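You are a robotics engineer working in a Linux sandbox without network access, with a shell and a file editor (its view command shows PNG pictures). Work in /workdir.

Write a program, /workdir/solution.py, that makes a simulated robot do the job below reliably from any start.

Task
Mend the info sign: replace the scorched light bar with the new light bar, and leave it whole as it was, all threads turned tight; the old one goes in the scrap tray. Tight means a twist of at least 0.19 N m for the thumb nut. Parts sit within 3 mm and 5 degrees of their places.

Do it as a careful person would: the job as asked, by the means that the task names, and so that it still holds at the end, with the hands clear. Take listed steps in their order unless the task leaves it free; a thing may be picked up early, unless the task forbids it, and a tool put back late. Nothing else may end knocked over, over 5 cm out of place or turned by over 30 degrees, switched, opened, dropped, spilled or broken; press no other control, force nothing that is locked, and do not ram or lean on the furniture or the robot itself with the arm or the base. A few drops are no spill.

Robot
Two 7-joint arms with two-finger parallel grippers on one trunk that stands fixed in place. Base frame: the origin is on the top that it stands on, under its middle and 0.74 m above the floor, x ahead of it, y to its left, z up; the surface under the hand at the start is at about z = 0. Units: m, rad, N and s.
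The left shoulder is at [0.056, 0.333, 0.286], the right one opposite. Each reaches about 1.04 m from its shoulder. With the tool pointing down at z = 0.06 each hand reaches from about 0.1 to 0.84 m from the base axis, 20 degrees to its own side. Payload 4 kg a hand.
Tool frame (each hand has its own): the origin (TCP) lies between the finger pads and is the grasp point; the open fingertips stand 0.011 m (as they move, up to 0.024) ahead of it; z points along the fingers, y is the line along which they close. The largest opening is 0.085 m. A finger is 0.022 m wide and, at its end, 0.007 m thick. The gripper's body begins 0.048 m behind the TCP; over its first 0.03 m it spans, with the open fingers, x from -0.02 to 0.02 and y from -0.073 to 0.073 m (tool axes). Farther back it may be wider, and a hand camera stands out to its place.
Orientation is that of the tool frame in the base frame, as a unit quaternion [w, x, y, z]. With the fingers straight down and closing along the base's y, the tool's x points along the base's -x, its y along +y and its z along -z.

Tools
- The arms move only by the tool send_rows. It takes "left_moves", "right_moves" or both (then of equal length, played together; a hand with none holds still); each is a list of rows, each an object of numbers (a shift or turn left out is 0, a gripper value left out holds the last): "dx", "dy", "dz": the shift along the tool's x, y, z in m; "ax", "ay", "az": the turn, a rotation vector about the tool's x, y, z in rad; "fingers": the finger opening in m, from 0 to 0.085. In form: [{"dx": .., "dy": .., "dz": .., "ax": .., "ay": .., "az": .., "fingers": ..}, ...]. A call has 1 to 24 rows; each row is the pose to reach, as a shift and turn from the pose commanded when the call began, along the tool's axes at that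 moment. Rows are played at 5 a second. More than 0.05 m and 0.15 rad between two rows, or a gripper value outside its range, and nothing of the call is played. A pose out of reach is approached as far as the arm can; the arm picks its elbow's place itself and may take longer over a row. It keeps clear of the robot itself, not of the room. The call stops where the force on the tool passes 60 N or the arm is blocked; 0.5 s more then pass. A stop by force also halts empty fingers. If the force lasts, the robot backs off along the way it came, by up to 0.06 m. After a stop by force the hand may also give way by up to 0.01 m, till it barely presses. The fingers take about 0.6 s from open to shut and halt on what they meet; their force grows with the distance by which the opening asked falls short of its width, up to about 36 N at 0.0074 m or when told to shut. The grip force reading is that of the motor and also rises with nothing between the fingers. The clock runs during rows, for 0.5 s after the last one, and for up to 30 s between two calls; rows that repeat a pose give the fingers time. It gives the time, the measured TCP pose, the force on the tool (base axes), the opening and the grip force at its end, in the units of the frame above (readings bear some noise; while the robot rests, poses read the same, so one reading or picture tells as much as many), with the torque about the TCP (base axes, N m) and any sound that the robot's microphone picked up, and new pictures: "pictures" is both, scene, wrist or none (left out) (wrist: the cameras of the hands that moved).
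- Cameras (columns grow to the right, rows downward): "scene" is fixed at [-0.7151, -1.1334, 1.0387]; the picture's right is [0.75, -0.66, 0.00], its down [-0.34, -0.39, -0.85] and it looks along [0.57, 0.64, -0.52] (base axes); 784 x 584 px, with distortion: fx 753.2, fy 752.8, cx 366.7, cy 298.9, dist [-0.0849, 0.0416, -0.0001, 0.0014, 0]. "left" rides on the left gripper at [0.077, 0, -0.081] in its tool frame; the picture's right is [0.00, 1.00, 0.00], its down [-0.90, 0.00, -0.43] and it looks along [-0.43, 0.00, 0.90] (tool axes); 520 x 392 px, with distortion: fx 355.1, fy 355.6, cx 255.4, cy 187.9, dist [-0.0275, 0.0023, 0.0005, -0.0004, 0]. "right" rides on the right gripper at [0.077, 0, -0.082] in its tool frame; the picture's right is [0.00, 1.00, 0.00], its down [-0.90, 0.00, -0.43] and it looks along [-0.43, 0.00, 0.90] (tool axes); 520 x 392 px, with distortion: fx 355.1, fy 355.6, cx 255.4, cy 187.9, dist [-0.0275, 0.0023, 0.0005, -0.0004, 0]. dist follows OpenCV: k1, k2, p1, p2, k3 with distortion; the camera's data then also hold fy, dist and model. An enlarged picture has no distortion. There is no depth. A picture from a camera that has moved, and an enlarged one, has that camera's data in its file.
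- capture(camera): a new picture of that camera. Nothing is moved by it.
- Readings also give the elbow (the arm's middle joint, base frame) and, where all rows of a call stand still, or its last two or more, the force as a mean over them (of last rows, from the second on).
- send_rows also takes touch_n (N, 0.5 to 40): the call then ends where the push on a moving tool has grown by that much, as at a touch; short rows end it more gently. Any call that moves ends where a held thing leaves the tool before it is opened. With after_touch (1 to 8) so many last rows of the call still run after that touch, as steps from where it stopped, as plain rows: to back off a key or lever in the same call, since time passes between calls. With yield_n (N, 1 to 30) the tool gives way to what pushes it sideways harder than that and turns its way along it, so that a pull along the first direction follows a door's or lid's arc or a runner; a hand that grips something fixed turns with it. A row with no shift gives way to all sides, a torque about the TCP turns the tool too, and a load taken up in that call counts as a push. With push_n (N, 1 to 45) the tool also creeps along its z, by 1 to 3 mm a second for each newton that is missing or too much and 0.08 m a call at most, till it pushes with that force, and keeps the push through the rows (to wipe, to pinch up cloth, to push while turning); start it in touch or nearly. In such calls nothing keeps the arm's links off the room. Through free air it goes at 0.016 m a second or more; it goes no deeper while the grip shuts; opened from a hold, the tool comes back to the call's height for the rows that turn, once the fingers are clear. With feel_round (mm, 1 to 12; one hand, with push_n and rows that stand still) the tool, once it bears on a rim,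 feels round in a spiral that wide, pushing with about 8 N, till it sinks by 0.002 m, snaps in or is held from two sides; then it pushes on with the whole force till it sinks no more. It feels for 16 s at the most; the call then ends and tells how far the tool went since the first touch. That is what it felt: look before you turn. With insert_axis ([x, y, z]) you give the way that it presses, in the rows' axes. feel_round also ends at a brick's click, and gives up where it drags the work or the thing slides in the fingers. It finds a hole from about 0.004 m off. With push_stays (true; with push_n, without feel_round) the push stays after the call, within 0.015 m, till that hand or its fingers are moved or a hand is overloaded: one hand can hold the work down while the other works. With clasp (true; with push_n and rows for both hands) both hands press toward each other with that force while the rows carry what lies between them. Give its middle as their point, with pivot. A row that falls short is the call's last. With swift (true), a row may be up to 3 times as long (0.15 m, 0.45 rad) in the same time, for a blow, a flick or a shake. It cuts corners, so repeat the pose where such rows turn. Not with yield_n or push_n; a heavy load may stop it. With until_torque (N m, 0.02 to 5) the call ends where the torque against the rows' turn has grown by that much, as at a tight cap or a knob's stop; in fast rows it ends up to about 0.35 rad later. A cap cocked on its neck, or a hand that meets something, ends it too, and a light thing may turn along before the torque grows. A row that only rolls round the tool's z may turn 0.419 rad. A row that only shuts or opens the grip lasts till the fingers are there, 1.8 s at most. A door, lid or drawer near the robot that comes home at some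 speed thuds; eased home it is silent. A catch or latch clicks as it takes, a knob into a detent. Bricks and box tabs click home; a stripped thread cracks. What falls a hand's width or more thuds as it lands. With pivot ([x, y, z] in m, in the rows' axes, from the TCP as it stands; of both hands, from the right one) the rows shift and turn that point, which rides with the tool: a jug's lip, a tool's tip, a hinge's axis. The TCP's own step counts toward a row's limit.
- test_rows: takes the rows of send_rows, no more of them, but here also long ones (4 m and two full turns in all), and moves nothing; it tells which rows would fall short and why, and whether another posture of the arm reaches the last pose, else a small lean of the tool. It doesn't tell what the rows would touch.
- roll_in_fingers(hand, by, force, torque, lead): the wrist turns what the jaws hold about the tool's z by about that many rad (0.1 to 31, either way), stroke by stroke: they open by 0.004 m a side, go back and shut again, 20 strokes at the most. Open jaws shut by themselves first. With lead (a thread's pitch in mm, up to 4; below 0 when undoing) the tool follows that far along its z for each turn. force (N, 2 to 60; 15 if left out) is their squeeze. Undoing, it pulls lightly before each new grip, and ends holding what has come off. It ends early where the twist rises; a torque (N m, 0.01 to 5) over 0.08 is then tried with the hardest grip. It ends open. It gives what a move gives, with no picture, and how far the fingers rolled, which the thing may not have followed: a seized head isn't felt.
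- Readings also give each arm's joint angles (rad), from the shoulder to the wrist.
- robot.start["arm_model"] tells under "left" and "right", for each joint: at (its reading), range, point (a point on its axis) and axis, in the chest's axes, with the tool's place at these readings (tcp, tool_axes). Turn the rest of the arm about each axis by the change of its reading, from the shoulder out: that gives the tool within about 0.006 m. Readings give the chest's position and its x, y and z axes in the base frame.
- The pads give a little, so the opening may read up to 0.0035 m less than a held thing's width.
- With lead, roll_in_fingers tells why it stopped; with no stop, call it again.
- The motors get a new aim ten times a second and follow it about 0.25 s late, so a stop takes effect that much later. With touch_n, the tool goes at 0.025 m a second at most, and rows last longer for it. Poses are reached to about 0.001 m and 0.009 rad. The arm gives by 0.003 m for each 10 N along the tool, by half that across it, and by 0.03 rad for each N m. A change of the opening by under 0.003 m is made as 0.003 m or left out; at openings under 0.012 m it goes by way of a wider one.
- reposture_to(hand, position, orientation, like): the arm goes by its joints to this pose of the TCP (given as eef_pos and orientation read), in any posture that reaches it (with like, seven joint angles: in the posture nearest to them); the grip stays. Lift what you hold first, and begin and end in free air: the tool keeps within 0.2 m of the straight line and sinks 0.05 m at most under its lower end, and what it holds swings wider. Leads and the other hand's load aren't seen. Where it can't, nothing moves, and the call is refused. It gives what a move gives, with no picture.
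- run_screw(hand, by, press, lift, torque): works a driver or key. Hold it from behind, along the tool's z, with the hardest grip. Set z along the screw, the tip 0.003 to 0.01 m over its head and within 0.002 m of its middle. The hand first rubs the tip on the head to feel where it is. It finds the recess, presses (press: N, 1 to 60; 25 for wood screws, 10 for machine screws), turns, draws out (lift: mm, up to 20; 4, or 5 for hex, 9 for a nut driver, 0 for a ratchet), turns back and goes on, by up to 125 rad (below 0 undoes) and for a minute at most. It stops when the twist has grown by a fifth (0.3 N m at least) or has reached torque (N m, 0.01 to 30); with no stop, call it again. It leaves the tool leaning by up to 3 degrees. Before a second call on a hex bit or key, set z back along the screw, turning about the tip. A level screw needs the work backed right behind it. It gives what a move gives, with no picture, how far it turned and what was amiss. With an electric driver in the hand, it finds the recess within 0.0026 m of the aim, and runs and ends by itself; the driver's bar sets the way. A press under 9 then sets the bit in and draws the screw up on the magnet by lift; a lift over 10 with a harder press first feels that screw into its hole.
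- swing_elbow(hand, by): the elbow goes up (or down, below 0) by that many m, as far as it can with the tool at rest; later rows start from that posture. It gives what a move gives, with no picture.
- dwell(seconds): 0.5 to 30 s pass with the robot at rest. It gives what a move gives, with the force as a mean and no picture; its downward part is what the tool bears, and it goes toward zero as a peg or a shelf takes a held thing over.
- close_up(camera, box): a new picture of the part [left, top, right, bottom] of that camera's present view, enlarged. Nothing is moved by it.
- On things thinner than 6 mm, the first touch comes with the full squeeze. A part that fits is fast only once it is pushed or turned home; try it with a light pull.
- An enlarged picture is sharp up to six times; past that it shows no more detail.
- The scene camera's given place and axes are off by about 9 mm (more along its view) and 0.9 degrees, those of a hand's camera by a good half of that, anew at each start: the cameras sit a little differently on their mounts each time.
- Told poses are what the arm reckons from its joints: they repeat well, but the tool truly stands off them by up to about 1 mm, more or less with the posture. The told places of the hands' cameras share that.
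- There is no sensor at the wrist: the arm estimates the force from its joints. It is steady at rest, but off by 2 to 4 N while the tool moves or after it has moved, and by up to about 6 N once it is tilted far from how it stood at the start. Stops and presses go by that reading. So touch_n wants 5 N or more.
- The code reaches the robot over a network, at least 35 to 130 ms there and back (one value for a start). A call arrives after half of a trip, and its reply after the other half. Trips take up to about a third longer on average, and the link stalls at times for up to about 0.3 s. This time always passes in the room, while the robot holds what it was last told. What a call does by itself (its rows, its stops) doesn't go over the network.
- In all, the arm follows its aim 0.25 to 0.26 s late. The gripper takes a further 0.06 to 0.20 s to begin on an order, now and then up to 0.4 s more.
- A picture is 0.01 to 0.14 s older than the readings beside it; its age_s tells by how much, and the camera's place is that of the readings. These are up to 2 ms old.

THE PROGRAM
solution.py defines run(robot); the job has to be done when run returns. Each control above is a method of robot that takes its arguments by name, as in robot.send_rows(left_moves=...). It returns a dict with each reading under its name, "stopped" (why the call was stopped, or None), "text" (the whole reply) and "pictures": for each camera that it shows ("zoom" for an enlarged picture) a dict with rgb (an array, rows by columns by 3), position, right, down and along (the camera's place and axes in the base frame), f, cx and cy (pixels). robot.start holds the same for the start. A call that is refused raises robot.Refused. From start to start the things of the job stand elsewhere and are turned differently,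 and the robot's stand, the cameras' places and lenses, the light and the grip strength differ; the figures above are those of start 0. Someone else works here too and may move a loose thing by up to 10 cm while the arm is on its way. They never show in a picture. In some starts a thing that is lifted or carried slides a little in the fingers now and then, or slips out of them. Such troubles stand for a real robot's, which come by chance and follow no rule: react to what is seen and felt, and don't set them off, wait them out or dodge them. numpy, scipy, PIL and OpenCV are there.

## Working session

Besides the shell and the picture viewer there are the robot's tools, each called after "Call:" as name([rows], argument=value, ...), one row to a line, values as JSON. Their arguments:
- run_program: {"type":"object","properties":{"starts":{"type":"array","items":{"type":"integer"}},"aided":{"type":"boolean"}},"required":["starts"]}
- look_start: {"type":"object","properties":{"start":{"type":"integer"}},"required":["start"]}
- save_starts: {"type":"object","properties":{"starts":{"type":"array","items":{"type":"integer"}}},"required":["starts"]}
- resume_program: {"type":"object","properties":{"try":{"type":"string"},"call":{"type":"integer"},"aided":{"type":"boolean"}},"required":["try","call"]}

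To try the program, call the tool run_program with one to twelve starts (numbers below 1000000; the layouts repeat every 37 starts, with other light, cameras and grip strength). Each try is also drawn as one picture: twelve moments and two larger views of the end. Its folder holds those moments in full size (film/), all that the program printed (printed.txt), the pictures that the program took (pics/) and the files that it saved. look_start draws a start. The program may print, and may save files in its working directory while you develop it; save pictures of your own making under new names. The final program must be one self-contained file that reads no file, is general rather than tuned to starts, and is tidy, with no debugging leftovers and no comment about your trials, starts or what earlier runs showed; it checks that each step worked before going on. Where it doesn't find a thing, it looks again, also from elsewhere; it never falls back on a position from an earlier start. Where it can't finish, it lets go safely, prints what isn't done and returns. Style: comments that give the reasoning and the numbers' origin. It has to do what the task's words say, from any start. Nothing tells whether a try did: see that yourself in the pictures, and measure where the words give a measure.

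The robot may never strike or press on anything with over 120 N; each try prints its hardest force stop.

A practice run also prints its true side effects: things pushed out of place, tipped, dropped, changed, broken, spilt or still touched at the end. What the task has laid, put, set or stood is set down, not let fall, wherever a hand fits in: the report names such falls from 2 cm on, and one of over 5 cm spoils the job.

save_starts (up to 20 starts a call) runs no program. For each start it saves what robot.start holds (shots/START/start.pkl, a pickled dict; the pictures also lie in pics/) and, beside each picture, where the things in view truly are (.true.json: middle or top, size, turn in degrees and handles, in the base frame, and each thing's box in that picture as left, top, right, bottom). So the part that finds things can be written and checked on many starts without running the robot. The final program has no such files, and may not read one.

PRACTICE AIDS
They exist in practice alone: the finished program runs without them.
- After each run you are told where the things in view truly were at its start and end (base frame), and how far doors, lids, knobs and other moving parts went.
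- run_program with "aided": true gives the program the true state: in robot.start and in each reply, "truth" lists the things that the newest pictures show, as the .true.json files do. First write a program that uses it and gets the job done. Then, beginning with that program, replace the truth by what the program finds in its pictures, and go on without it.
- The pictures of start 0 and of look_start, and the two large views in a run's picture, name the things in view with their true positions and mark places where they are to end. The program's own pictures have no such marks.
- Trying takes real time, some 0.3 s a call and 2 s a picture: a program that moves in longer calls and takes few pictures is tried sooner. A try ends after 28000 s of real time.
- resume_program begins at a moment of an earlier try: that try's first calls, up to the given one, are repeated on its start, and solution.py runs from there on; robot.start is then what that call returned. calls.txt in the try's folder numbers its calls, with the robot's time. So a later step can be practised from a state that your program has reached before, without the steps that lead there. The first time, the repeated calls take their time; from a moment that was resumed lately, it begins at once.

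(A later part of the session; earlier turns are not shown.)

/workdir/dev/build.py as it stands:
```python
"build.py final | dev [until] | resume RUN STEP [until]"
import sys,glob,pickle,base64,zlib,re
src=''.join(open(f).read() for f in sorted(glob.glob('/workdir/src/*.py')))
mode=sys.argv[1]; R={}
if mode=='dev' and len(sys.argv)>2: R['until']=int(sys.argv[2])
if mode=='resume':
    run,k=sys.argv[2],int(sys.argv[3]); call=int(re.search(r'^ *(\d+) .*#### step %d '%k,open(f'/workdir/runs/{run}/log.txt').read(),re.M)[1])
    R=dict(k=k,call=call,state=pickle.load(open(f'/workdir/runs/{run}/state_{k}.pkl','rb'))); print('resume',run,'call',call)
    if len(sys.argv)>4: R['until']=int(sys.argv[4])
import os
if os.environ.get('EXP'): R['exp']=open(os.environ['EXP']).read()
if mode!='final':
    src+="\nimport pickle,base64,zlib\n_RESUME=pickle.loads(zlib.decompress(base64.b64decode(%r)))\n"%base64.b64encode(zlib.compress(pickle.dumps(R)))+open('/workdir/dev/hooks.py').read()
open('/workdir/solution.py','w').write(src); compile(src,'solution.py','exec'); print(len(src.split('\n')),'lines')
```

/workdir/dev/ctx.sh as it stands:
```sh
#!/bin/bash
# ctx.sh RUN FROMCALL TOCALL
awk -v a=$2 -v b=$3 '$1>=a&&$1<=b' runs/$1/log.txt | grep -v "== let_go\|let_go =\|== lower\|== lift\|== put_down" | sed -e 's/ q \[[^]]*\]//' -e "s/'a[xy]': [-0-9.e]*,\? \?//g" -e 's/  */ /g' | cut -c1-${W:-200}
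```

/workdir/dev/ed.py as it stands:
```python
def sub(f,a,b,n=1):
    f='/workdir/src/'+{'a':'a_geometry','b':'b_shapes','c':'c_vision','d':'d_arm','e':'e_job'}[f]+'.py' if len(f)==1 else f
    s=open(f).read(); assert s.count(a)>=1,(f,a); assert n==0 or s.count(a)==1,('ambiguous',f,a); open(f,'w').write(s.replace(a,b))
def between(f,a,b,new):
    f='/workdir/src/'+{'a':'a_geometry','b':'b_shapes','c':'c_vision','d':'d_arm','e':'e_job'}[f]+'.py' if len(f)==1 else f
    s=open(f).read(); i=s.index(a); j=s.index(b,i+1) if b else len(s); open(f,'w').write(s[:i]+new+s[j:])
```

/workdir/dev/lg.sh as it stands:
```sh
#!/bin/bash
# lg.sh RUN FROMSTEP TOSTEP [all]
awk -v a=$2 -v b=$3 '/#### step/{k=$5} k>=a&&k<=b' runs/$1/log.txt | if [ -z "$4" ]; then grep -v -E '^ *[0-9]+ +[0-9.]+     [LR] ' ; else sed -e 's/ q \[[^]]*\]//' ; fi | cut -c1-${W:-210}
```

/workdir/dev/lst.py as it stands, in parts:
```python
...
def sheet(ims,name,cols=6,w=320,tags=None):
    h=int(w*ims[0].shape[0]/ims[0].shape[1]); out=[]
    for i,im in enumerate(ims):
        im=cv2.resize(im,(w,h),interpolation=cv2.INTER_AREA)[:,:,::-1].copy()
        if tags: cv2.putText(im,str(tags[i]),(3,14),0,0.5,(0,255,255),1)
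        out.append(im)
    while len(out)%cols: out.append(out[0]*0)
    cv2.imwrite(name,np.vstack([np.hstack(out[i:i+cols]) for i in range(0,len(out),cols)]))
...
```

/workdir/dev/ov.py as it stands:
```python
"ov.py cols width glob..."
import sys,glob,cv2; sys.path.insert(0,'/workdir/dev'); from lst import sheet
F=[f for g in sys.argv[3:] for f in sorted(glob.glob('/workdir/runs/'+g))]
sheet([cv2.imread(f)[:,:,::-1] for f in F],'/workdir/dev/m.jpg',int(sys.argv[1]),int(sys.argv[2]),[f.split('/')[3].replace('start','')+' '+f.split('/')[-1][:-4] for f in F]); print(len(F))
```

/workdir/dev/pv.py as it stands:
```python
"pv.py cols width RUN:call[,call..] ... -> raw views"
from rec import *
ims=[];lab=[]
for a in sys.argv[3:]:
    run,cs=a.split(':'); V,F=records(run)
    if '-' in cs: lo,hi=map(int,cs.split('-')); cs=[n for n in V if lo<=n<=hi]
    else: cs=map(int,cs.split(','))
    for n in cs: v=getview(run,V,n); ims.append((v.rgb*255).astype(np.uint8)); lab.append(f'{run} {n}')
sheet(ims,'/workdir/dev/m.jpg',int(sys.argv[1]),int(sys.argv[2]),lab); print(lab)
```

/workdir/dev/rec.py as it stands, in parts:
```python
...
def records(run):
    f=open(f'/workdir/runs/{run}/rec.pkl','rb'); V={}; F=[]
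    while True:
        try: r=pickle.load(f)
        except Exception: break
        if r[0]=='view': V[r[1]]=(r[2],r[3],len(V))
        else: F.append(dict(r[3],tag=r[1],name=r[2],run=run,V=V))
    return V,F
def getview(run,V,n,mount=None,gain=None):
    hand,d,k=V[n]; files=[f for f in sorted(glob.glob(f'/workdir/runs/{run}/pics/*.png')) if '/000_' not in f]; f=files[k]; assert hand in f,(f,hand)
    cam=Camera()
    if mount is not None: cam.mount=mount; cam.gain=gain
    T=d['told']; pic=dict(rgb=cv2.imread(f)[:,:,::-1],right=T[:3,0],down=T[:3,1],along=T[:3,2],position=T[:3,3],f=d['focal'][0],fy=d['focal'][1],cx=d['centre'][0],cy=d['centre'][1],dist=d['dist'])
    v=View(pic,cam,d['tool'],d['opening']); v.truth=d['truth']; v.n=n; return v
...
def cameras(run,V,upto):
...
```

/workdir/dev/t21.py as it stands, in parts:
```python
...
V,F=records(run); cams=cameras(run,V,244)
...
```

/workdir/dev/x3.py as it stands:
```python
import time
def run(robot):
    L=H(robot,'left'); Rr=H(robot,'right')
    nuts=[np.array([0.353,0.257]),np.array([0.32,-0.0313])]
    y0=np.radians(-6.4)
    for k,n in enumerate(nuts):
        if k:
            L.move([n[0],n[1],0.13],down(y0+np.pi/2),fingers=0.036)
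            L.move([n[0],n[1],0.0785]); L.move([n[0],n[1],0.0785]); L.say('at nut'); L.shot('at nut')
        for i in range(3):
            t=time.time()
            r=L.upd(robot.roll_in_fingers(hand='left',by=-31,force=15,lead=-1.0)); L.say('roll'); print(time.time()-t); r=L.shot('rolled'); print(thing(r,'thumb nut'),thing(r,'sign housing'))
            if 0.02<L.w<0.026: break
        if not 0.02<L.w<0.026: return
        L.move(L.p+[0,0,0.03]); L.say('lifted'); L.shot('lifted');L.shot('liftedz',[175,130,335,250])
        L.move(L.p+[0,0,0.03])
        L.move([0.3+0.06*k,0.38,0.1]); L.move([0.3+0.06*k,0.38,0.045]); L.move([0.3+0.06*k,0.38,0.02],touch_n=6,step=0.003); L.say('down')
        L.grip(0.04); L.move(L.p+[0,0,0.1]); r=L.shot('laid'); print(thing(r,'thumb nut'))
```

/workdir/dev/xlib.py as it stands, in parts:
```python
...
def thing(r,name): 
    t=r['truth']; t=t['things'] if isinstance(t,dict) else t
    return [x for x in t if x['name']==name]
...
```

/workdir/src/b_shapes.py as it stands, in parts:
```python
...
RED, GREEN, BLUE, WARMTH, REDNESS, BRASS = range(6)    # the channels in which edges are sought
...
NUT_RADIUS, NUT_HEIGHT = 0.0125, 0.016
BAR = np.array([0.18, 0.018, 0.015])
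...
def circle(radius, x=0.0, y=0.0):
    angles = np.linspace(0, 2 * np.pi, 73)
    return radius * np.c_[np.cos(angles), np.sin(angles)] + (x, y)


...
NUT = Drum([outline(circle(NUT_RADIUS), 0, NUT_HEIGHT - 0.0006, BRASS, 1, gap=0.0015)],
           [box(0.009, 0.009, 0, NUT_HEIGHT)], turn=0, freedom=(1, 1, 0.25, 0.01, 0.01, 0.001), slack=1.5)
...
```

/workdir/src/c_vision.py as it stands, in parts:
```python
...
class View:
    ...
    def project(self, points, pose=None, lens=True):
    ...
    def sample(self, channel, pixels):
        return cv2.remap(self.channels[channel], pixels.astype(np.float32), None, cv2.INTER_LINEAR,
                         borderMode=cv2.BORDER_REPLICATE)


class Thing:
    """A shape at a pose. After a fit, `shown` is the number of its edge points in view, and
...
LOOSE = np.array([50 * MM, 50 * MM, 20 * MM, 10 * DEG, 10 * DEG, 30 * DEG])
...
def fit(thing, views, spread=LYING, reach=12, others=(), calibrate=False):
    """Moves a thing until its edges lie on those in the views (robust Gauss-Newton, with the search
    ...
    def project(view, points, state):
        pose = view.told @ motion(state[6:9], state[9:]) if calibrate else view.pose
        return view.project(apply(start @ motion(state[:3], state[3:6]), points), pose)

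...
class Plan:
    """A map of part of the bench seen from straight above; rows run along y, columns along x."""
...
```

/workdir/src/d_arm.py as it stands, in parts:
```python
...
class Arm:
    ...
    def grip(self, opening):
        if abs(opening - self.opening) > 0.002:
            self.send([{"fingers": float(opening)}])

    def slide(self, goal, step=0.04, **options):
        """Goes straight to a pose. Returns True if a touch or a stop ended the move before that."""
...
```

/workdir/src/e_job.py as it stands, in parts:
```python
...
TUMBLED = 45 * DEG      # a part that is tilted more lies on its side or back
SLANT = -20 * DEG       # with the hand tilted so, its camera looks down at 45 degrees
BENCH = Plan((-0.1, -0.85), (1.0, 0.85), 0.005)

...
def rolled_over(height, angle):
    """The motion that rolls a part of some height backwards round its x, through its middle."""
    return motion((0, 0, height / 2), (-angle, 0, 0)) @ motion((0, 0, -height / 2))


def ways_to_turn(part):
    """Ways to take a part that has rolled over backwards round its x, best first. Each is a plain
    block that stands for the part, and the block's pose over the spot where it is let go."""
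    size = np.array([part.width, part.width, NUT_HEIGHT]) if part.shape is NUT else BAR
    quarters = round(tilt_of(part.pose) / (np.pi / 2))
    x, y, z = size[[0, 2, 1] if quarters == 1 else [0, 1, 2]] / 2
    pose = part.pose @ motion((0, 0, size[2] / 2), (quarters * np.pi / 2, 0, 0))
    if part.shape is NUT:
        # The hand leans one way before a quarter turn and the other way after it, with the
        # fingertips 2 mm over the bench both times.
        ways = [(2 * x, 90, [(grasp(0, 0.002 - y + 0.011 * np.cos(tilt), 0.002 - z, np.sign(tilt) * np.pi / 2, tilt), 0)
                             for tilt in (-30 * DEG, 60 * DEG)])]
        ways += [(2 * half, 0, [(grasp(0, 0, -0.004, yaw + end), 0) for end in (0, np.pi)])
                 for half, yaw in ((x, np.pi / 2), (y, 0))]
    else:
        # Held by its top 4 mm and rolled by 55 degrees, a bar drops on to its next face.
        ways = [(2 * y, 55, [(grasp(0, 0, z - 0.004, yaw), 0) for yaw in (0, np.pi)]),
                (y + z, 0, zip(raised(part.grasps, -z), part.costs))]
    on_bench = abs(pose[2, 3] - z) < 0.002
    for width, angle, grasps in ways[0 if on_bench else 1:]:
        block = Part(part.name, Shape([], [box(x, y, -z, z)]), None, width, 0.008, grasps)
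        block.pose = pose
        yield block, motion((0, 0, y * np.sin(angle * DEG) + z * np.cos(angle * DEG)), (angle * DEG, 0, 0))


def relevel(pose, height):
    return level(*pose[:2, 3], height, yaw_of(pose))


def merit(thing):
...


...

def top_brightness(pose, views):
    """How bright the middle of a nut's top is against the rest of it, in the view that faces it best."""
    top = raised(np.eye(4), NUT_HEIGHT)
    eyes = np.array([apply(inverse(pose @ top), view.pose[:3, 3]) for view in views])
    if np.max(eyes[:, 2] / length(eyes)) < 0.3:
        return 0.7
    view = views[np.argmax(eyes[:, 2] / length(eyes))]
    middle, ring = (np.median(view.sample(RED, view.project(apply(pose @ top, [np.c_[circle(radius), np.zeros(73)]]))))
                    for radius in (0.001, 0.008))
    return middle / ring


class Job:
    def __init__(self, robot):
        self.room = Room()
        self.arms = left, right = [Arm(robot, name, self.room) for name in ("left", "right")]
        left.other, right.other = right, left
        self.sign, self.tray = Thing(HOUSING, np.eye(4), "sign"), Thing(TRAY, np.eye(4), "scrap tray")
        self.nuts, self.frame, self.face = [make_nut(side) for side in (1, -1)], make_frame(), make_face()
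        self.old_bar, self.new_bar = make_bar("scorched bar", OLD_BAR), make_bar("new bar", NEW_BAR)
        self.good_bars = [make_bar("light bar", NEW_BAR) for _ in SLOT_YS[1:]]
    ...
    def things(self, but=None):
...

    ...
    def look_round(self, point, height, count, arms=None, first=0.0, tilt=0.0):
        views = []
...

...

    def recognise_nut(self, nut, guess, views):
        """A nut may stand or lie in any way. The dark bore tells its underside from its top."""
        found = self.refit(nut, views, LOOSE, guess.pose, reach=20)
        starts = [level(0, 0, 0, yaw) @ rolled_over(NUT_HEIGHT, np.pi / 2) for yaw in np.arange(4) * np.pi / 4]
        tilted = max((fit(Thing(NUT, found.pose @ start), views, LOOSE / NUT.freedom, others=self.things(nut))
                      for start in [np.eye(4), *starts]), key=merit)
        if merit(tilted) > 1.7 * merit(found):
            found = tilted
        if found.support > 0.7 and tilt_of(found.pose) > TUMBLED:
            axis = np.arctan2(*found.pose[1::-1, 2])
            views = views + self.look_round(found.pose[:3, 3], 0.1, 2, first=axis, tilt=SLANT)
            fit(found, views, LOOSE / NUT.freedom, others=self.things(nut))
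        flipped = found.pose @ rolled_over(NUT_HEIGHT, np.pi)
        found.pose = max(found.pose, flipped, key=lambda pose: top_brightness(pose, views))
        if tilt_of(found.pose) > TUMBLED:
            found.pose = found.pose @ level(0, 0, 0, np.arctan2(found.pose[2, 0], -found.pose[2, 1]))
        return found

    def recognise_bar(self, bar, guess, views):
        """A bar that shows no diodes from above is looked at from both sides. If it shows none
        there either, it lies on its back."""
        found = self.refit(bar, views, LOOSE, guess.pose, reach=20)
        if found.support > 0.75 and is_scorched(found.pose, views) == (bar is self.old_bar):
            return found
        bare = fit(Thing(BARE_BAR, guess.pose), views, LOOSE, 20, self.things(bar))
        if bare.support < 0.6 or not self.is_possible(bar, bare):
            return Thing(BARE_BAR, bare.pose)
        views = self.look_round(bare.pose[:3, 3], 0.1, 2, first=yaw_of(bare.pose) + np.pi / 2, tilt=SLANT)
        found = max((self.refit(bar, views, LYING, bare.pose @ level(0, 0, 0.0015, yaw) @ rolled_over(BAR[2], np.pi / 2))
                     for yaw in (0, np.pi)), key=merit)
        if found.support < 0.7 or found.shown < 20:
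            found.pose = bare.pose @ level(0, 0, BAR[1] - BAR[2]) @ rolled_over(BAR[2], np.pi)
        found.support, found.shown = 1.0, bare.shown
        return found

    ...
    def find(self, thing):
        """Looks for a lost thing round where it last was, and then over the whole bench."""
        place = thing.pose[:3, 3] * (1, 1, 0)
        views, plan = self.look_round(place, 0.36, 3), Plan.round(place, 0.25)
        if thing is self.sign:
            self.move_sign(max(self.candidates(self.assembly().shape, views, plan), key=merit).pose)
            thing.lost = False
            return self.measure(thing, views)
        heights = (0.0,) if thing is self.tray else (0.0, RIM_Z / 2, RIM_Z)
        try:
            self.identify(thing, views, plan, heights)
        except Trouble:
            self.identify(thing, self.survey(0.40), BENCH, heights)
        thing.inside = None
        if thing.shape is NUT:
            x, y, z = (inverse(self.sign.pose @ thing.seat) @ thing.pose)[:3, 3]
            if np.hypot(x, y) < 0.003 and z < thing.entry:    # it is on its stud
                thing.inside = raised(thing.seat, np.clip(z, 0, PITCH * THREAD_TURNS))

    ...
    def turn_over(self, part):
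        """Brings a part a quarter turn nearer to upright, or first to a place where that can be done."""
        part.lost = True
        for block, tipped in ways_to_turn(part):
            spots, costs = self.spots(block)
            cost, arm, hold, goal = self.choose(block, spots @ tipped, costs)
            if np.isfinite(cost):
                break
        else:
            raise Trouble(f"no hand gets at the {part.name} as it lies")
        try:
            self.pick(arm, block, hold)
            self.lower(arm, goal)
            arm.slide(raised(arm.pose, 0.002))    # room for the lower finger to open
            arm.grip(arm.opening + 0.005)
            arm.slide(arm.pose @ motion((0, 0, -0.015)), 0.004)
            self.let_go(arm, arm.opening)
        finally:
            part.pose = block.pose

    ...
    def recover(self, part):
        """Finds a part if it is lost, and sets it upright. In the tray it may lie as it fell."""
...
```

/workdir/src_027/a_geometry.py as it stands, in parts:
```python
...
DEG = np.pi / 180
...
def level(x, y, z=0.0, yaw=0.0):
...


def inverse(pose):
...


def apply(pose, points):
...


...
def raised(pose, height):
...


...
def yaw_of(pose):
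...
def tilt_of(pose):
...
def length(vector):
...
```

Call:
resume_program(try="027_start0", call=109, aided=true)

```text
start 0: the program ran to its end; ended at 754 s after 223 calls; force stops 0; side effects: none; picture: runs/029_start0/film.png
truly, at the start (base frame, m): sign housing middle [0.325, 0.187, 0.027], turned -32.0 degrees; new light bar middle [0.279, -0.077, 0.008], turned -74.0 degrees; sign face middle [0.325, 0.187, 0.047], turned -32.0 degrees; sign frame middle [0.325, 0.187, 0.047], turned -32.0 degrees; thumb nut middle [0.202, 0.265, 0.053], turned -32.0 degrees; thumb nut middle [0.447, 0.109, 0.053], turned -32.0 degrees; scrap top [0.348, -0.393, 0.004], turned 7.0 degrees; repair leaflet middle [0.66, -0.216, 0.133], turned -104.0 degrees; scrap tray middle [0.348, -0.393, 0.014], turned 7.0 degrees
truly, at the end (base frame, m): sign housing middle [0.324, 0.188, 0.027], turned -32.0 degrees; new light bar middle [0.279, -0.077, 0.008], turned -74.0 degrees; sign face middle [0.325, 0.188, 0.047], turned -32.0 degrees; sign frame middle [0.324, 0.188, 0.047], turned -32.0 degrees; thumb nut middle [0.202, 0.265, 0.053], turned -32.0 degrees; thumb nut middle [0.46, -0.03, 0.008], turned 132.0 degrees; scrap top [0.348, -0.393, 0.004], turned 7.0 degrees; repair leaflet middle [0.66, -0.216, 0.133], turned -104.0 degrees; scrap tray middle [0.348, -0.393, 0.014], turned 7.0 degrees
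Traceback (most recent call last):
  File "solution.py", line 1781, in run
    try: _run(p)
         ~~~~^^^
  File "solution.py", line 1645, in run
    if not job.carry_out(step):
           ~~~~~~~~~~~~~^^^^^^
  File "solution.py", line 1769, in _carry2
    if _S['k'] == _RESUME.get('k') and _RESUME.get('exp'): exec(_RESUME['exp'], dict(globals(), job=s))
                                                           ~~~~^^^^^^^^^^^^^^^^^^^^^^^^^^^^^^^^^^^^^^^^
  File "<string>", line 6, in <module>
  File "solution.py", line 1593, in recover
    raise Trouble(f"the {part.name} can't be set upright")
<run_path>.Trouble: the thumb nut can't be set upright
```

```bash
cd /workdir && W=230 dev/lg.sh 029_start0 3 9 | grep -v "== l\|let_go\|== cho\|== close" | head -70; python dev/ov.py 4 450 '029_start0/ov/*recognise*'
```

```text
 109    0.0 #### step 3 cpu 0
 109    0.0 == turn_over thumb nut
 109    0.0    choose = 0.3079 right (-0.0 11.0 20.3 | 0.00 -28.65 -90.00) (460.0 -30.0 12.5 | 57.30 -0.00 -90.00)
 131  354.4    lower = -0.0014
 139  360.9 == find thumb nut
 153  398.8 == identify thumb nut   
 153  398.8 guesses (460.1 -28.9 3.4 | -0.00 0.00 0.00) s0.84 n165 (612.0 -275.8 1.3 | -0.00 -0.00 0.00) s0.46 n110 (650.2 -241.5 4.0 | -0.00 0.00 0.00) s0.48 n91 (637.4 -242.2 -3.0 | -0.00 -0.00 0.00) s0.45 n110
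 160  417.5 close thumb nut (459.4 -29.9 4.3 | -0.00 0.00 0.00) d [-0.7  -0.95  0.93 -0.   -0.    0.  ] s0.65 n110 fits 1 TRUE [459. -30.] z-5 y90.0 t90
 165  427.6 top_brightness 1.01 [-1.   -0.01 -0.  ]
 165  427.6 top_brightness 0.11 [1.   0.01 0.  ]
 165  427.6 recognise_nut (466.6 -29.1 13.4 | -57.30 -0.00 -89.16) tilt 90 z-axis [-1.   -0.01 -0.  ] s0.97 n220 TRUE [459. -30.] z-5 y90.0 t90
 165  427.6 == turn_over thumb nut
 165  427.6    choose = 0.6851 left (-0.0 15.5 15.8 | 0.00 -28.65 -90.00) (460.0 -30.0 8.0 | 57.30 -0.00 -60.00)
 182  458.5    lower = 0.0017
 190  465.7 == find thumb nut
 204  503.9 == identify thumb nut   
 204  503.9 guesses (460.2 -30.6 3.3 | 0.00 -0.00 0.00) s0.85 n165 (636.8 -291.8 -0.4 | -0.00 -0.00 -0.00) s0.63 n57 (641.1 -211.1 0.6 | -0.00 0.00 -0.00) s0.62 n55 (645.9 -221.7 -0.4 | -0.00 0.00 0.00) s0.55 n55
 214  533.0 close thumb nut (460.1 -29.0 4.6 | 0.00 -0.00 -0.00) d [-0.12  1.59  1.29  0.   -0.   -0.  ] s0.94 n110 fits 1 TRUE [461. -31.] z0 y166.0 t180
 214  533.0 top_brightness 0.42 [-0. -0.  1.]
 214  533.0 top_brightness 0.70 [ 0.  0. -1.]
 214  533.0 recognise_nut (460.1 -29.0 20.6 | -0.00 0.00 102.61) tilt 180 z-axis [ 0.  0. -1.] s0.94 n110 TRUE [461. -31.] z0 y166.0 t180
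 214  533.0 == turn_over thumb nut
 214  533.0    choose = 0.0266 right (0.0 0.0 20.0 | 0.00 -0.00 -90.00) (460.0 -30.0 8.0 | 0.00 -0.00 -90.00)
 232  563.2    lower = 0.0042
 240  570.1 == find thumb nut
 250  598.7 == identify thumb nut   
 250  598.7 guesses (460.2 -28.5 3.8 | 0.00 0.00 -0.00) s0.87 n165 (619.0 -262.6 1.0 | -0.00 -0.00 -0.00) s0.82 n55 (641.2 -164.7 6.4 | -0.00 -0.00 0.00) s0.52 n145 (635.9 -176.6 -2.3 | -0.00 0.00 0.00) s0.40 n148
 260  629.1 close thumb nut (459.4 -28.3 5.0 | 0.00 0.00 -0.00) d [-0.83  0.2   1.16  0.   -0.   -0.  ] s0.97 n110 fits 1 TRUE [460. -30.] z0 y154.0 t180
 260  629.1 top_brightness 0.44 [ 0. -0.  1.]
 260  629.1 top_brightness 0.70 [-0.  0. -1.]
 260  629.1 recognise_nut (459.4 -28.3 21.0 | -0.00 -0.00 -168.79) tilt 180 z-axis [-0.  0. -1.] s0.97 n110 TRUE [460. -30.] z0 y154.0 t180
 260  629.1 == turn_over thumb nut
 260  629.1    choose = 0.0254 right (0.0 0.0 20.0 | 0.00 -0.00 -90.00) (460.0 -30.0 8.0 | 0.00 -0.00 0.00)
 278  656.7    lower = 0.0051
 286  663.4 == find thumb nut
 296  687.7 == identify thumb nut   
 296  687.7 guesses (459.3 -30.8 4.0 | 0.00 0.00 -0.00) s0.87 n165 (618.5 -262.5 0.7 | 0.00 -0.00 -0.00) s0.82 n55 (636.1 -176.3 -1.8 | -0.00 0.00 0.00) s0.43 n148 (632.5 -166.2 11.8 | -0.00 -0.00 0.00) s0.36 n160
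 306  718.5 close thumb nut (458.7 -30.2 4.8 | 0.00 -0.00 -0.00) d [-0.61  0.62  0.74  0.   -0.   -0.  ] s1.00 n110 fits 1 TRUE [460. -32.] z0 y141.0 t180
 306  718.5 top_brightness 0.40 [-0. -0.  1.]
 306  718.5 top_brightness 0.70 [ 0.  0. -1.]
 306  718.5 recognise_nut (458.7 -30.2 20.8 | -0.00 -0.00 131.05) tilt 180 z-axis [ 0.  0. -1.] s1.00 n110 TRUE [460. -32.] z0 y141.0 t180
 306  718.5 == turn_over thumb nut
 306  718.5    choose = 0.0217 right (0.0 0.0 20.0 | 0.00 -0.00 -90.00) (460.0 -30.0 8.0 | 0.00 -0.00 -60.00)
 324  747.3    lower = 0.0049
 332  754.3 CRASH Traceback (most recent call last):
  File "solution.py", line 1781, in run
    try: _run(p)
         ~~~~^^^
  File "solution.py", line 1645, in run
    if not job.carry_out(step):
           ~~~~~~~~~~~~~^^^^^^
  File "solution.py", line 1769, in _carry2
    if _S['k'] == _RESUME.get('k') and _RESUME.get('exp'): exec(_RESUME['exp'], dict(globals(), job=s))
                                                           ~~~~^^^^^^^^^^^^^^^^^^^^^^^^^^^^^^^^^^^^^^^^
  File "<string>", line 6, in <module>
  File "solution.py", line 1593, in recover
    raise Trouble(f"the {part.name} can't be set upright")
<run_path>.Trouble: the thumb nut can't be set upright

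 332  754.3 END cpu 13
4
```

```bash
cd /workdir && cat > dev/t23.py <<'EOF'
from rec import *
run='029_start0'; V,F=records(run); cams=cameras('027_start0',records('027_start0')[0],100)
ims=[];lab=[]
for n in V:
    if 140<=n<=165 or 191<=n<=214:
        v=getview(run,V,n,*cams[V[n][0]]); c=v.project(np.array([0.46,-0.03,0.008])); r=int(0.03*355/length(v.pose[:3,3]-(0.46,-0.03,0.008)))
        x,y=c.astype(int); ims.append(cv2.resize((np.clip(v.rgb*v.camera.gain,0,1)*255).astype(np.uint8)[y-r:y+r,x-r:x+r],(300,300),interpolation=cv2.INTER_CUBIC)); lab.append(str(n))
sheet(ims,'/workdir/dev/m.jpg',6,300,lab)
EOF
python dev/t23.py; ls runs/029_start0/pics | head -5
```

```text
144_left.json
144_left.png
149_right.json
149_right.png
151_right.jsonTraceback (most recent call last):
  File "/workdir/dev/t23.py", line 6, in <module>
    v=getview(run,V,n,*cams[V[n][0]]); c=v.project(np.array([0.46,-0.03,0.008])); r=int(0.03*355/length(v.pose[:3,3]-(0.46,-0.03,0.008)))
  File "/workdir/dev/rec.py", line 13, in getview
    hand,d,k=V[n]; files=[f for f in sorted(glob.glob(f'/workdir/runs/{run}/pics/*.png')) if '/000_' not in f]; f=files[k]; assert hand in f,(f,hand)
                                                                                                                                   ^^^^^^^^^
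AssertionError: ('/workdir/runs/029_start0/pics/176_right.png', 'left')
```

```bash
cd /workdir && ls runs/029_start0/pics | grep png | tr '\n' ' '; python - <<'EOF'
import sys; sys.path.insert(0,'dev')
from rec import *
V,F=records('029_start0'); print([(n,V[n][0][0]) for n in V])
EOF
ls runs/027_start0/pics | grep png | head -12 | tr '\n' ' '
```

```text
144_left.png 149_right.png 151_right.png 156_right.png 164_right.png 167_right.png 174_right.png 176_right.png 184_left.png 190_right.png 192_right.png 194_right.png 200_left.png 202_left.png 205_left.png 208_left.png 211_left.png 215_left.png 220_left.png 222_left.png 230_left.png 232_left.png 238_right.png 242_right.png 247_left.png 253_right.png 258_left.png 264_right.png 266_right.png 270_right.png 274_right.png 276_right.png 283_right.png 285_right.png 288_right.png 291_right.png 296_left.png 302_right.png 307_left.png 312_right.png 314_right.png 319_right.png 323_right.png 325_right.png 332_right.png 334_right.png 336_right.png 339_right.png 345_left.png 350_right.png 356_left.png 361_right.png 363_right.png 367_right.png 371_right.png 373_right.png 381_right.png 383_right.png [(114, 'r'), (116, 'r'), (120, 'r'), (128, 'r'), (130, 'r'), (137, 'r'), (139, 'r'), (146, 'l'), (151, 'r'), (153, 'r'), (155, 'r'), (160, 'l'), (162, 'l'), (165, 'l'), (168, 'l'), (170, 'l'), (174, 'l'), (179, 'l'), (181, 'l'), (188, 'l'), (190, 'l'), (196, 'r'), (199, 'r'), (204, 'l'), (209, 'r'), (214, 'l'), (219, 'r'), (221, 'r'), (225, 'r'), (229, 'r'), (231, 'r'), (238, 'r'), (240, 'r'), (242, 'r'), (245, 'r'), (250, 'l'), (255, 'r'), (260, 'l'), (265, 'r'), (267, 'r'), (271, 'r'), (275, 'r'), (277, 'r'), (284, 'r'), (286, 'r'), (288, 'r'), (291, 'r'), (296, 'l'), (301, 'r'), (306, 'l'), (311, 'r'), (313, 'r'), (317, 'r'), (321, 'r'),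 (323, 'r'), (330, 'r'), (332, 'r')]
000_left.png 000_right.png 000_scene.png 009_left.png 012_left.png 015_left.png 018_left.png 023_right.png 026_right.png 029_right.png 032_right.png 037_right.png 
```

```bash
cd /workdir && sed -i "s/f=files\[k\]; assert/f=files[k-len(V)]; assert/" dev/rec.py && python dev/t23.py
```

```text
(no output)
```

View /workdir/dev/m.jpg

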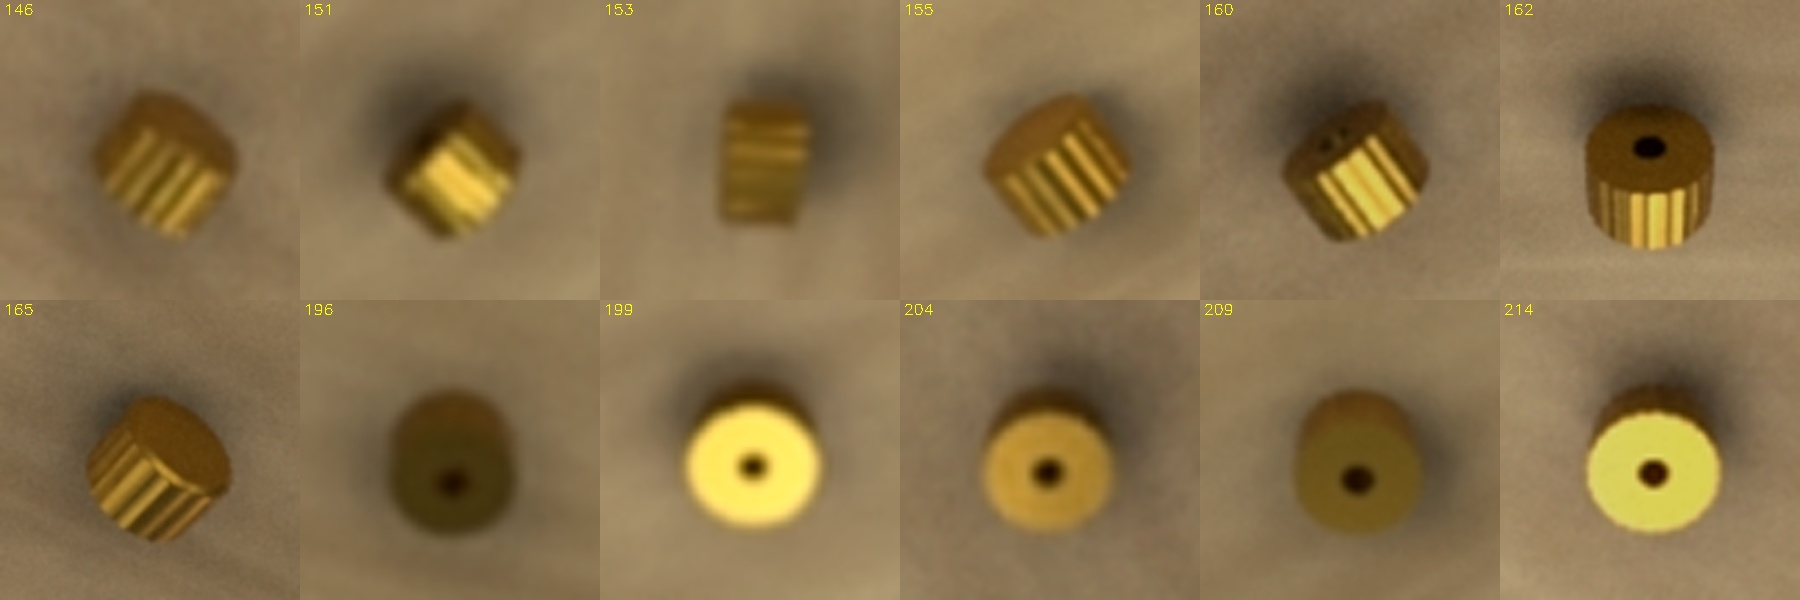

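```bash
cd /workdir && cat > /tmp/e6.py <<'EOF'
import sys; sys.path.insert(0,'/workdir/dev')
from ed import *
between('e','    def recognise_nut(self','    def recognise_bar(self','''    def look_aslant(self, point, yaw):
        """Views along a yaw and against it that look down at 45 degrees, so that they show walls."""
        return self.look_round(point, point[2] + 0.1, 2, first=yaw, tilt=-20 * DEG)

    def recognise_nut(self, nut, guess, views):
        """A nut may stand or lie in any way. The dark bore tells its underside from its top."""
        others, free = self.things(nut), LOOSE / NUT.freedom
        standing = fit(Thing(NUT, guess.pose), views, LOOSE, 20, others)
        starts = [level(0, 0, 0, yaw) @ rolled_over(NUT_HEIGHT, np.pi / 2) for yaw in np.arange(4) * np.pi / 4]
        tilted = max((fit(Thing(NUT, standing.pose @ start), views, free, others=others)
                      for start in [np.eye(4), *starts]), key=merit)
        found, spread = (tilted, free) if merit(tilted) > 1.7 * merit(standing) else (standing, LOOSE)
        if found.support > 0.7:
            views = self.look_aslant(found.pose[:3, 3], np.arctan2(*found.pose[1::-1, 2])) or views
            fit(found, views, spread, others=others)
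        flipped = found.pose @ rolled_over(NUT_HEIGHT, np.pi)
        found.pose = max(found.pose, flipped, key=lambda pose: top_brightness(pose, views))
        if tilt_of(found.pose) > TUMBLED:
            found.pose = found.pose @ level(0, 0, 0, np.arctan2(found.pose[2, 0], -found.pose[2, 1]))
        return found

''')
sub('e','self.look_round(bare.pose[:3, 3], 0.1, 2, first=yaw_of(bare.pose) + np.pi / 2, tilt=SLANT)','self.look_aslant(bare.pose[:3, 3], yaw_of(bare.pose) + np.pi / 2)')
between('e','SLANT = ','BENCH = Plan(','')
between('e','def top_brightness(','class Job:','''def top_brightness(pose, views):
    """The darkest spot near the middle of a nut's top against the rest of it: 1 for the closed end,
    0.1 to 0.4 for the bore, and half way if no view faces it."""
    top = pose @ level(0, 0, NUT_HEIGHT)
    eyes = np.array([apply(inverse(top), view.pose[:3, 3]) for view in views])
    facing = eyes[:, 2] / length(eyes)
    if facing.max() < 0.3:
        return 0.7
    view = views[np.argmax(facing)]
    middle, ring = (view.sample(GREEN, view.project(apply(top, [np.c_[circle(radius), np.zeros(73)]])))
                    for radius in (0.0015, 0.008))
    return middle.min() / np.median(ring)


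''')
sub('e','and z < thing.entry: ','and z < NUT_HEIGHT: ')
sub('e','abs(pose[2, 3] - z) < 0.002','abs(pose[2, 3] - z) < 0.0035')
sub('e','''    for width, angle, grasps in ways[0 if on_bench else 1:]:
''','''    if on_bench:
        pose = relevel(pose, z)
    for width, angle, grasps in ways[0 if on_bench else 1:]:
''')
EOF
python /tmp/e6.py; cat > /tmp/x1.py <<'EOF'
nut = job.nuts[0]
job.find(nut)
nut.pose = nut.pose @ rolled_over(NUT_HEIGHT, np.pi)
job.turn_over(nut); job.find(nut)
nut.pose = nut.pose @ rolled_over(NUT_HEIGHT, np.pi) @ level(0, 0, 0, np.pi)
job.turn_over(nut); job.find(nut)
job.recover(nut)
EOF
cat > /tmp/x2.py <<'EOF'
bar = job.new_bar
bar.pose = bar.pose @ rolled_over(BAR[2], np.pi)
job.turn_over(bar); job.find(bar)
bar.pose = bar.pose @ rolled_over(BAR[2], np.pi) @ level(0, 0, 0, np.pi)
job.turn_over(bar); job.find(bar)
job.recover(bar)
EOF
cat /tmp/x1.py /tmp/x2.py > /tmp/x3.py;  EXP=/tmp/x3.py python dev/build.py resume 027_start0 3 2
```

```text
resume 027_start0 call 109
1790 lines
```

Call:
resume_program(try="027_start0", call=109, aided=true)

```text
start 0: the program ran to its end; ended at 908 s after 272 calls; force stops 0; side effects: none; picture: runs/030_start0/film.png
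truly, at the start (base frame, m): sign housing middle [0.325, 0.187, 0.027], turned -32.0 degrees; new light bar middle [0.279, -0.077, 0.008], turned -74.0 degrees; sign face middle [0.325, 0.187, 0.047], turned -32.0 degrees; sign frame middle [0.325, 0.187, 0.047], turned -32.0 degrees; thumb nut middle [0.202, 0.265, 0.053], turned -32.0 degrees; thumb nut middle [0.447, 0.109, 0.053], turned -32.0 degrees; scrap top [0.348, -0.393, 0.004], turned 7.0 degrees; repair leaflet middle [0.66, -0.216, 0.133], turned -104.0 degrees; scrap tray middle [0.348, -0.393, 0.014], turned 7.0 degrees
truly, at the end (base frame, m): sign housing middle [0.324, 0.188, 0.027], turned -32.0 degrees; new light bar middle [0.407, -0.175, 0.008], turned 60.0 degrees; sign face middle [0.325, 0.188, 0.047], turned -32.0 degrees; sign frame middle [0.324, 0.188, 0.047], turned -32.0 degrees; thumb nut middle [0.202, 0.265, 0.053], turned -32.0 degrees; thumb nut middle [0.461, -0.03, 0.008], turned 139.0 degrees; scrap top [0.348, -0.393, 0.004], turned 7.0 degrees; repair leaflet middle [0.66, -0.216, 0.133], turned -104.0 degrees; scrap tray middle [0.348, -0.393, 0.014], turned 7.0 degrees
The sign is mended.
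```

```bash
cd /workdir && W=200 dev/lg.sh 030_start0 3 9 | grep -v "== l\|let_go\|== cho\|== close\|== ident" | head -90
```

```text
 109    0.0 #### step 3 cpu 0
 109    0.0 == find thumb nut
 122  350.1 guesses (462.2 -29.7 2.8 | 0.00 0.00 -0.00) s0.97 n165 (619.3 -262.9 0.6 | -0.00 -0.00 -0.00) s0.82 n55 (641.4 -164.7 5.7 | -0.00 -0.00 -0.00) s0.50 n143 (603.8 -220.6 0.7 | 0.00 -0.00 -0.
 137  391.4 top_brightness 0.96 [-0. -0.  1.]
 137  391.4 top_brightness 0.70 [ 0.  0. -1.]
 137  391.4 recognise_nut (461.1 -30.0 0.7 | 0.00 -0.00 0.00) tilt 0 z-axis [-0. -0.  1.] s1.00 n110 TRUE [462. -31.] z0 y-3.0 t0
 137  391.4 == turn_over thumb nut
 137  391.4    choose = inf   
 137  391.4    choose = 0.0051 right (-0.0 -0.0 20.0 | 0.00 -0.00 90.00) (460.0 -30.0 8.0 | 0.00 -0.00 0.00)
 155  427.6    lower = -0.0002
 163  434.5 == find thumb nut
 175  467.3 guesses (460.0 -30.2 0.3 | 0.00 -0.00 -0.00) s0.97 n165 (658.5 -206.1 -1.9 | 0.00 0.00 0.00) s0.54 n87 (688.7 -233.5 -0.0 | -0.00 0.00 -0.00) s0.51 n55 (677.3 -259.4 -4.8 | 0.00 0.00 -0.00
 183  486.7 top_brightness 1.00 [-0.  0.  1.]
 183  486.7 top_brightness 0.70 [ 0. -0. -1.]
 183  486.7 recognise_nut (460.2 -30.5 0.3 | -0.00 -0.00 -0.00) tilt 0 z-axis [-0.  0.  1.] s1.00 n110 TRUE [460. -31.] z0 y-3.0 t0
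 183  486.7 == turn_over thumb nut
 183  486.7    choose = 0.2575 right (-0.0 11.0 20.3 | 0.00 -28.65 -90.00) (460.0 -30.0 12.5 | 57.30 -0.00 -90.00)
 204  525.7    lower = -0.0004
 212  532.9 == find thumb nut
 226  569.5 guesses (459.4 -29.0 2.0 | 0.00 0.00 -0.00) s0.87 n165 (699.4 -149.3 0.2 | 0.00 -0.00 0.00) s0.82 n55 (660.4 -206.1 -0.8 | 0.00 0.00 -0.00) s0.56 n73 (678.9 -260.1 -4.1 | 0.00 0.00 0.00) s
 234  589.0 top_brightness 1.00 [-1.    0.03  0.02]
 234  589.0 top_brightness 0.05 [ 1.   -0.03 -0.02]
 234  589.0 recognise_nut (467.6 -29.6 12.2 | -57.29 0.00 88.01) tilt 89 z-axis [-1.    0.03  0.02] s1.00 n110 TRUE [459. -30.] z-1 y89.0 t90
 234  589.0 == turn_over thumb nut
 234  589.0    choose = 0.2725 left (-0.0 15.5 15.8 | 0.00 -28.65 -90.00) (460.0 -30.0 8.0 | 57.30 -0.00 150.00)
 253  625.3    lower = 0.0006
 261  632.0 == find thumb nut
 273  667.5 guesses (458.8 -28.1 -0.5 | 0.00 -0.00 0.00) s0.87 n165 (668.8 -167.4 -7.6 | 0.00 -0.00 0.00) s0.54 n110 (618.4 -256.5 -1.2 | -0.00 -0.00 -0.00) s0.54 n110 (606.2 -246.4 14.6 | -0.00 0.00 
 288  707.4 top_brightness 0.98 [-0. -0.  1.]
 288  707.4 top_brightness 0.70 [ 0.  0. -1.]
 288  707.4 recognise_nut (461.0 -28.5 -0.5 | 0.00 -0.00 -0.00) tilt 0 z-axis [-0. -0.  1.] s1.00 n110 TRUE [461. -30.] z0 y139.0 t0
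 288  707.4 == turn_over new bar
 288  707.4    choose = 0.7945 left (-0.0 0.0 27.5 | 0.00 -0.00 0.00) (400.0 -170.0 11.7 | 46.93 -0.00 -120.00)
 306  739.0    lower = -0.0009
 314  745.8 == find new bar
 325  776.5 guesses (409.0 -173.4 -0.8 | 0.09 0.00 59.87) s1.00 n387 bare(546.9 -297.4 6.8 | 0.03 4.47 75.29) s0.53 n291 bare(581.5 -172.3 11.7 | 0.01 -18.82 74.35) s0.53 n281 bare(611.0 -101.0 29.3 |
 332  802.5 close new bar (407.9 -172.5 1.9 | 0.05 -0.57 59.92) d [ 0.21  1.44  2.75 -0.03 -0.57  0.05] s0.98 n258 fits 3 TRUE [ 408. -175.] z0 y60.0 t0
 332  802.5 recognise_bar (407.9 -172.5 1.9 | 0.05 -0.57 59.92) tilt 1 z-axis [-0.   -0.01  1.  ] s0.98 n258 TRUE [ 408. -175.] z0 y60.0 t0
 332  802.5 == turn_over new bar
 332  802.5    choose = 0.5234 left (0.0 -0.0 27.5 | 0.00 -0.00 180.00) (400.0 -170.0 11.7 | 46.93 -0.00 -120.00)
 351  838.4    lower = -0.0006
 359  845.3 == find new bar
 371  875.5 guesses (407.9 -174.5 -0.5 | 0.10 -0.04 60.22) s1.00 n387 bare(585.2 -153.4 -0.3 | -0.00 -0.16 75.76) s0.59 n280 bare(547.3 -295.9 7.6 | 0.04 5.56 75.30) s0.54 n274 bare(531.5 -360.6 -4.4 
 381  907.8 close new bar (406.7 -174.0 -2.6 | 0.14 0.06 60.25) d [-0.17  1.26 -2.01  0.03  0.1   0.03] s0.99 n258 fits 3 TRUE [ 407. -175.] z0 y60.0 t0
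 381  907.8 recognise_bar (406.7 -174.0 -2.6 | 0.14 0.06 60.25) tilt 0 z-axis [ 0. -0.  1.] s0.99 n258 TRUE [ 407. -175.] z0 y60.0 t0
 381  907.8 END cpu 30
```

```bash
cd /workdir && W=230 dev/ctx.sh 030_start0 292 314; python dev/pv.py 3 600 030_start0:294-314
```

```text
 293 716.1 L send 1x{'fingers': 0.03} -> (278.9 -76.0 70.6 | -0.07 0.09 106.51) F [0.5 0.1 0.7] Tz -0.02 w 0.0296 
 294 718.2 L send 1x{'dx': 0.0004, 'dy': -0.0003, 'dz': 0.0356, 'az': 0.0002} {'touch_n': 8} -> (278.9 -76.3 34.1 | 0.18 -0.44 106.51) F [-1.6 -0.1 0.5] Tz 0.08 w 0.0296 
 295 719.2 L send 1x{'fingers': 0.0} -> (278.9 -76.5 34.4 | 0.18 -0.44 106.51) F [-1.9 0. 1. ] Tz 0.08 w 0.0179 
 297 720.7 L send 1x{'dx': -0.0001, 'dy': 0.0001, 'dz': -0.016} {'touch_n': 8} -> (279.7 -76.9 50.3 | 0.18 -0.44 106.51) F [-1.6 0.4 -1. ] Tz -0.11 w 0.0179 
 298 721.9 L send 2x{'dx': -0.0005, 'dy': 0.0002, 'dz': -0.0691} -> (279.6 -76.2 120.1 | 0.07 -0.09 106.51) F [-0.5 -0.2 -0.3] Tz 0.04 w 0.0179 
 299 724.3 L repo -> (218.1 52.3 329.4 | 0.07 -0.09 108.23) F [ 0.5 1.7 -0.2] Tz 0.0 w 0.0179 
 300 727.1 L repo -> (217.3 -136.9 232.2 | 19.25 12.49 145.28) F [ 0. 0.4 -1.4] Tz 0.04 w 0.0179 
 301 730.0 L repo -> (279.5 -218.4 150.4 | 35.21 6.93 -166.49) F [-0.7 0.8 -0.6] Tz 0.04 w 0.0179 
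 302 733.0 L repo -> (380.8 -158.9 100.9 | 47.19 -0.09 -120.27) F [-2.3 2.7 -3.8] Tz 0.0 w 0.0179 
 304 736.3 L send 2x{'dx': 0.0001, 'dy': -0.0504, 'dz': 0.0352, 'az': -0.0021} {'touch_n': 8} -> (381.2 -159.8 39.3 | 46.82 -0.49 -120.00) F [-1.6 3. -3.8] Tz -0.14 w 0.0179 
 306 739.0 L send 10x{'dx': 0.0002, 'dy': -0.0161, 'dz': 0.0113} {'touch_n': 6} -> (381.3 -159.4 26.7 | 46.82 -0.49 -120.00) F [-1.8 2.5 -3.6] Tz -0.07 w 0.0179 STOP stopped in row 10 (left hand): the force on the tool changed by 
 306 739.0 lower = -0.0009
 307 739.9 L send 1x{'dy': 0.0016, 'dz': -0.0012} -> (381.3 -159.3 28.3 | 46.77 -0.44 -120.00) F [-0.7 2.6 -4.8] Tz -0.22 w 0.0179 
 308 740.9 L send 1x{'fingers': 0.0229} -> (381.3 -159.5 28.8 | 46.82 -0.49 -120.00) F [-0.9 2.6 -2.5] Tz -0.21 w 0.0227 
 309 742.4 L send 4x{'dz': -0.015} -> (370.5 -153.6 37.5 | 46.79 -0.58 -120.00) F [-1. 1.5 -4.7] Tz -0.07 w 0.0232 
 310 743.2 L send 1x{'dx': -0.0004, 'dy': 0.0286, 'dz': -0.0202} -> (370.5 -152.5 71.8 | 46.77 -0.44 -120.00) F [-2.3 3. -4.6] Tz -0.11 w 0.0232 
 311 744.6 L send 1x{'fingers': 0.085} -> (370.7 -152.9 71.9 | 46.82 -0.49 -120.00) F [-2.3 3. -4.9] Tz -0.12 w 0.0851 
 313 745.8 L send 2x{'dx': -0.0006, 'dy': 0.0531, 'dz': -0.0375} -> (369.4 -153.0 137.8 | 46.79 -0.58 -120.00) F [ 0.5 2.5 -2.8] Tz -0.27 w 0.0851 
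 314 745.8 == find new bar
['030_start0 296', '030_start0 303', '030_start0 305', '030_start0 312', '030_start0 314']
```

View /workdir/dev/m.jpg

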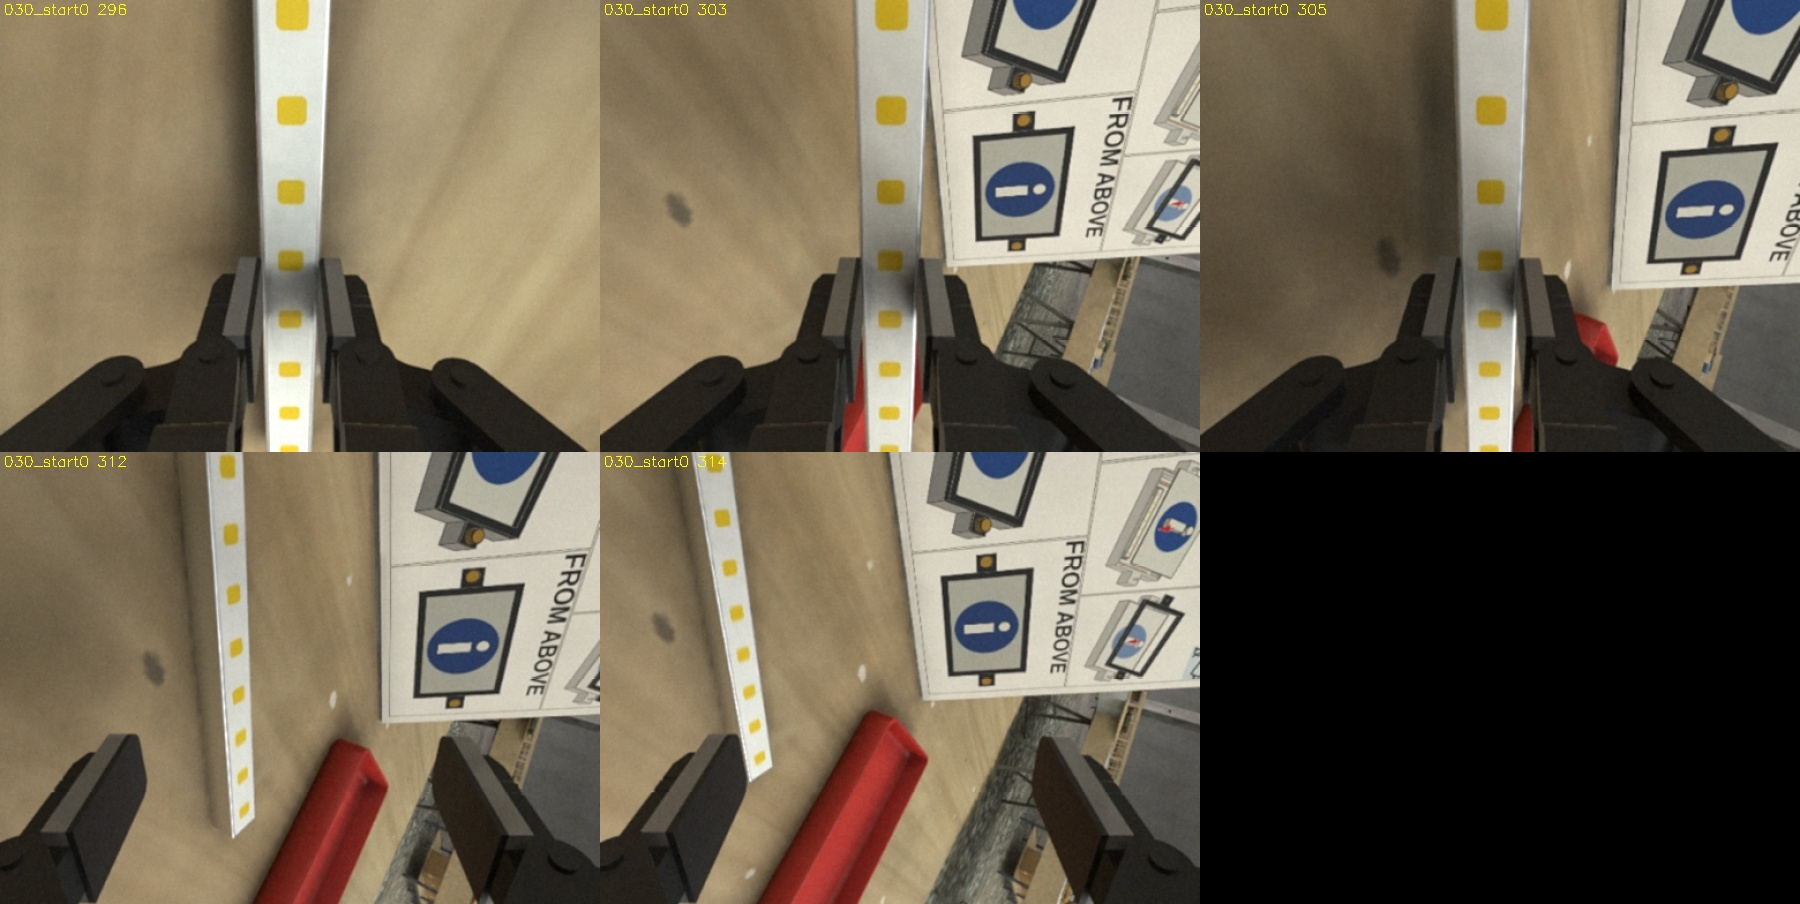

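```bash
cd /workdir && python - <<'EOF'
import sys; sys.path.insert(0,'/workdir/dev')
from ed import *
sub('e','''            arm.slide(raised(arm.pose, 0.002))    # room for the lower finger to open
            arm.grip(arm.opening + 0.005)
''','''            arm.grip(arm.opening + 0.0035)    # the lower finger is close to the bench
''')
EOF
EXP=/tmp/x2.py python dev/build.py resume 027_start0 3 2
```

```text
resume 027_start0 call 109
1789 lines
```

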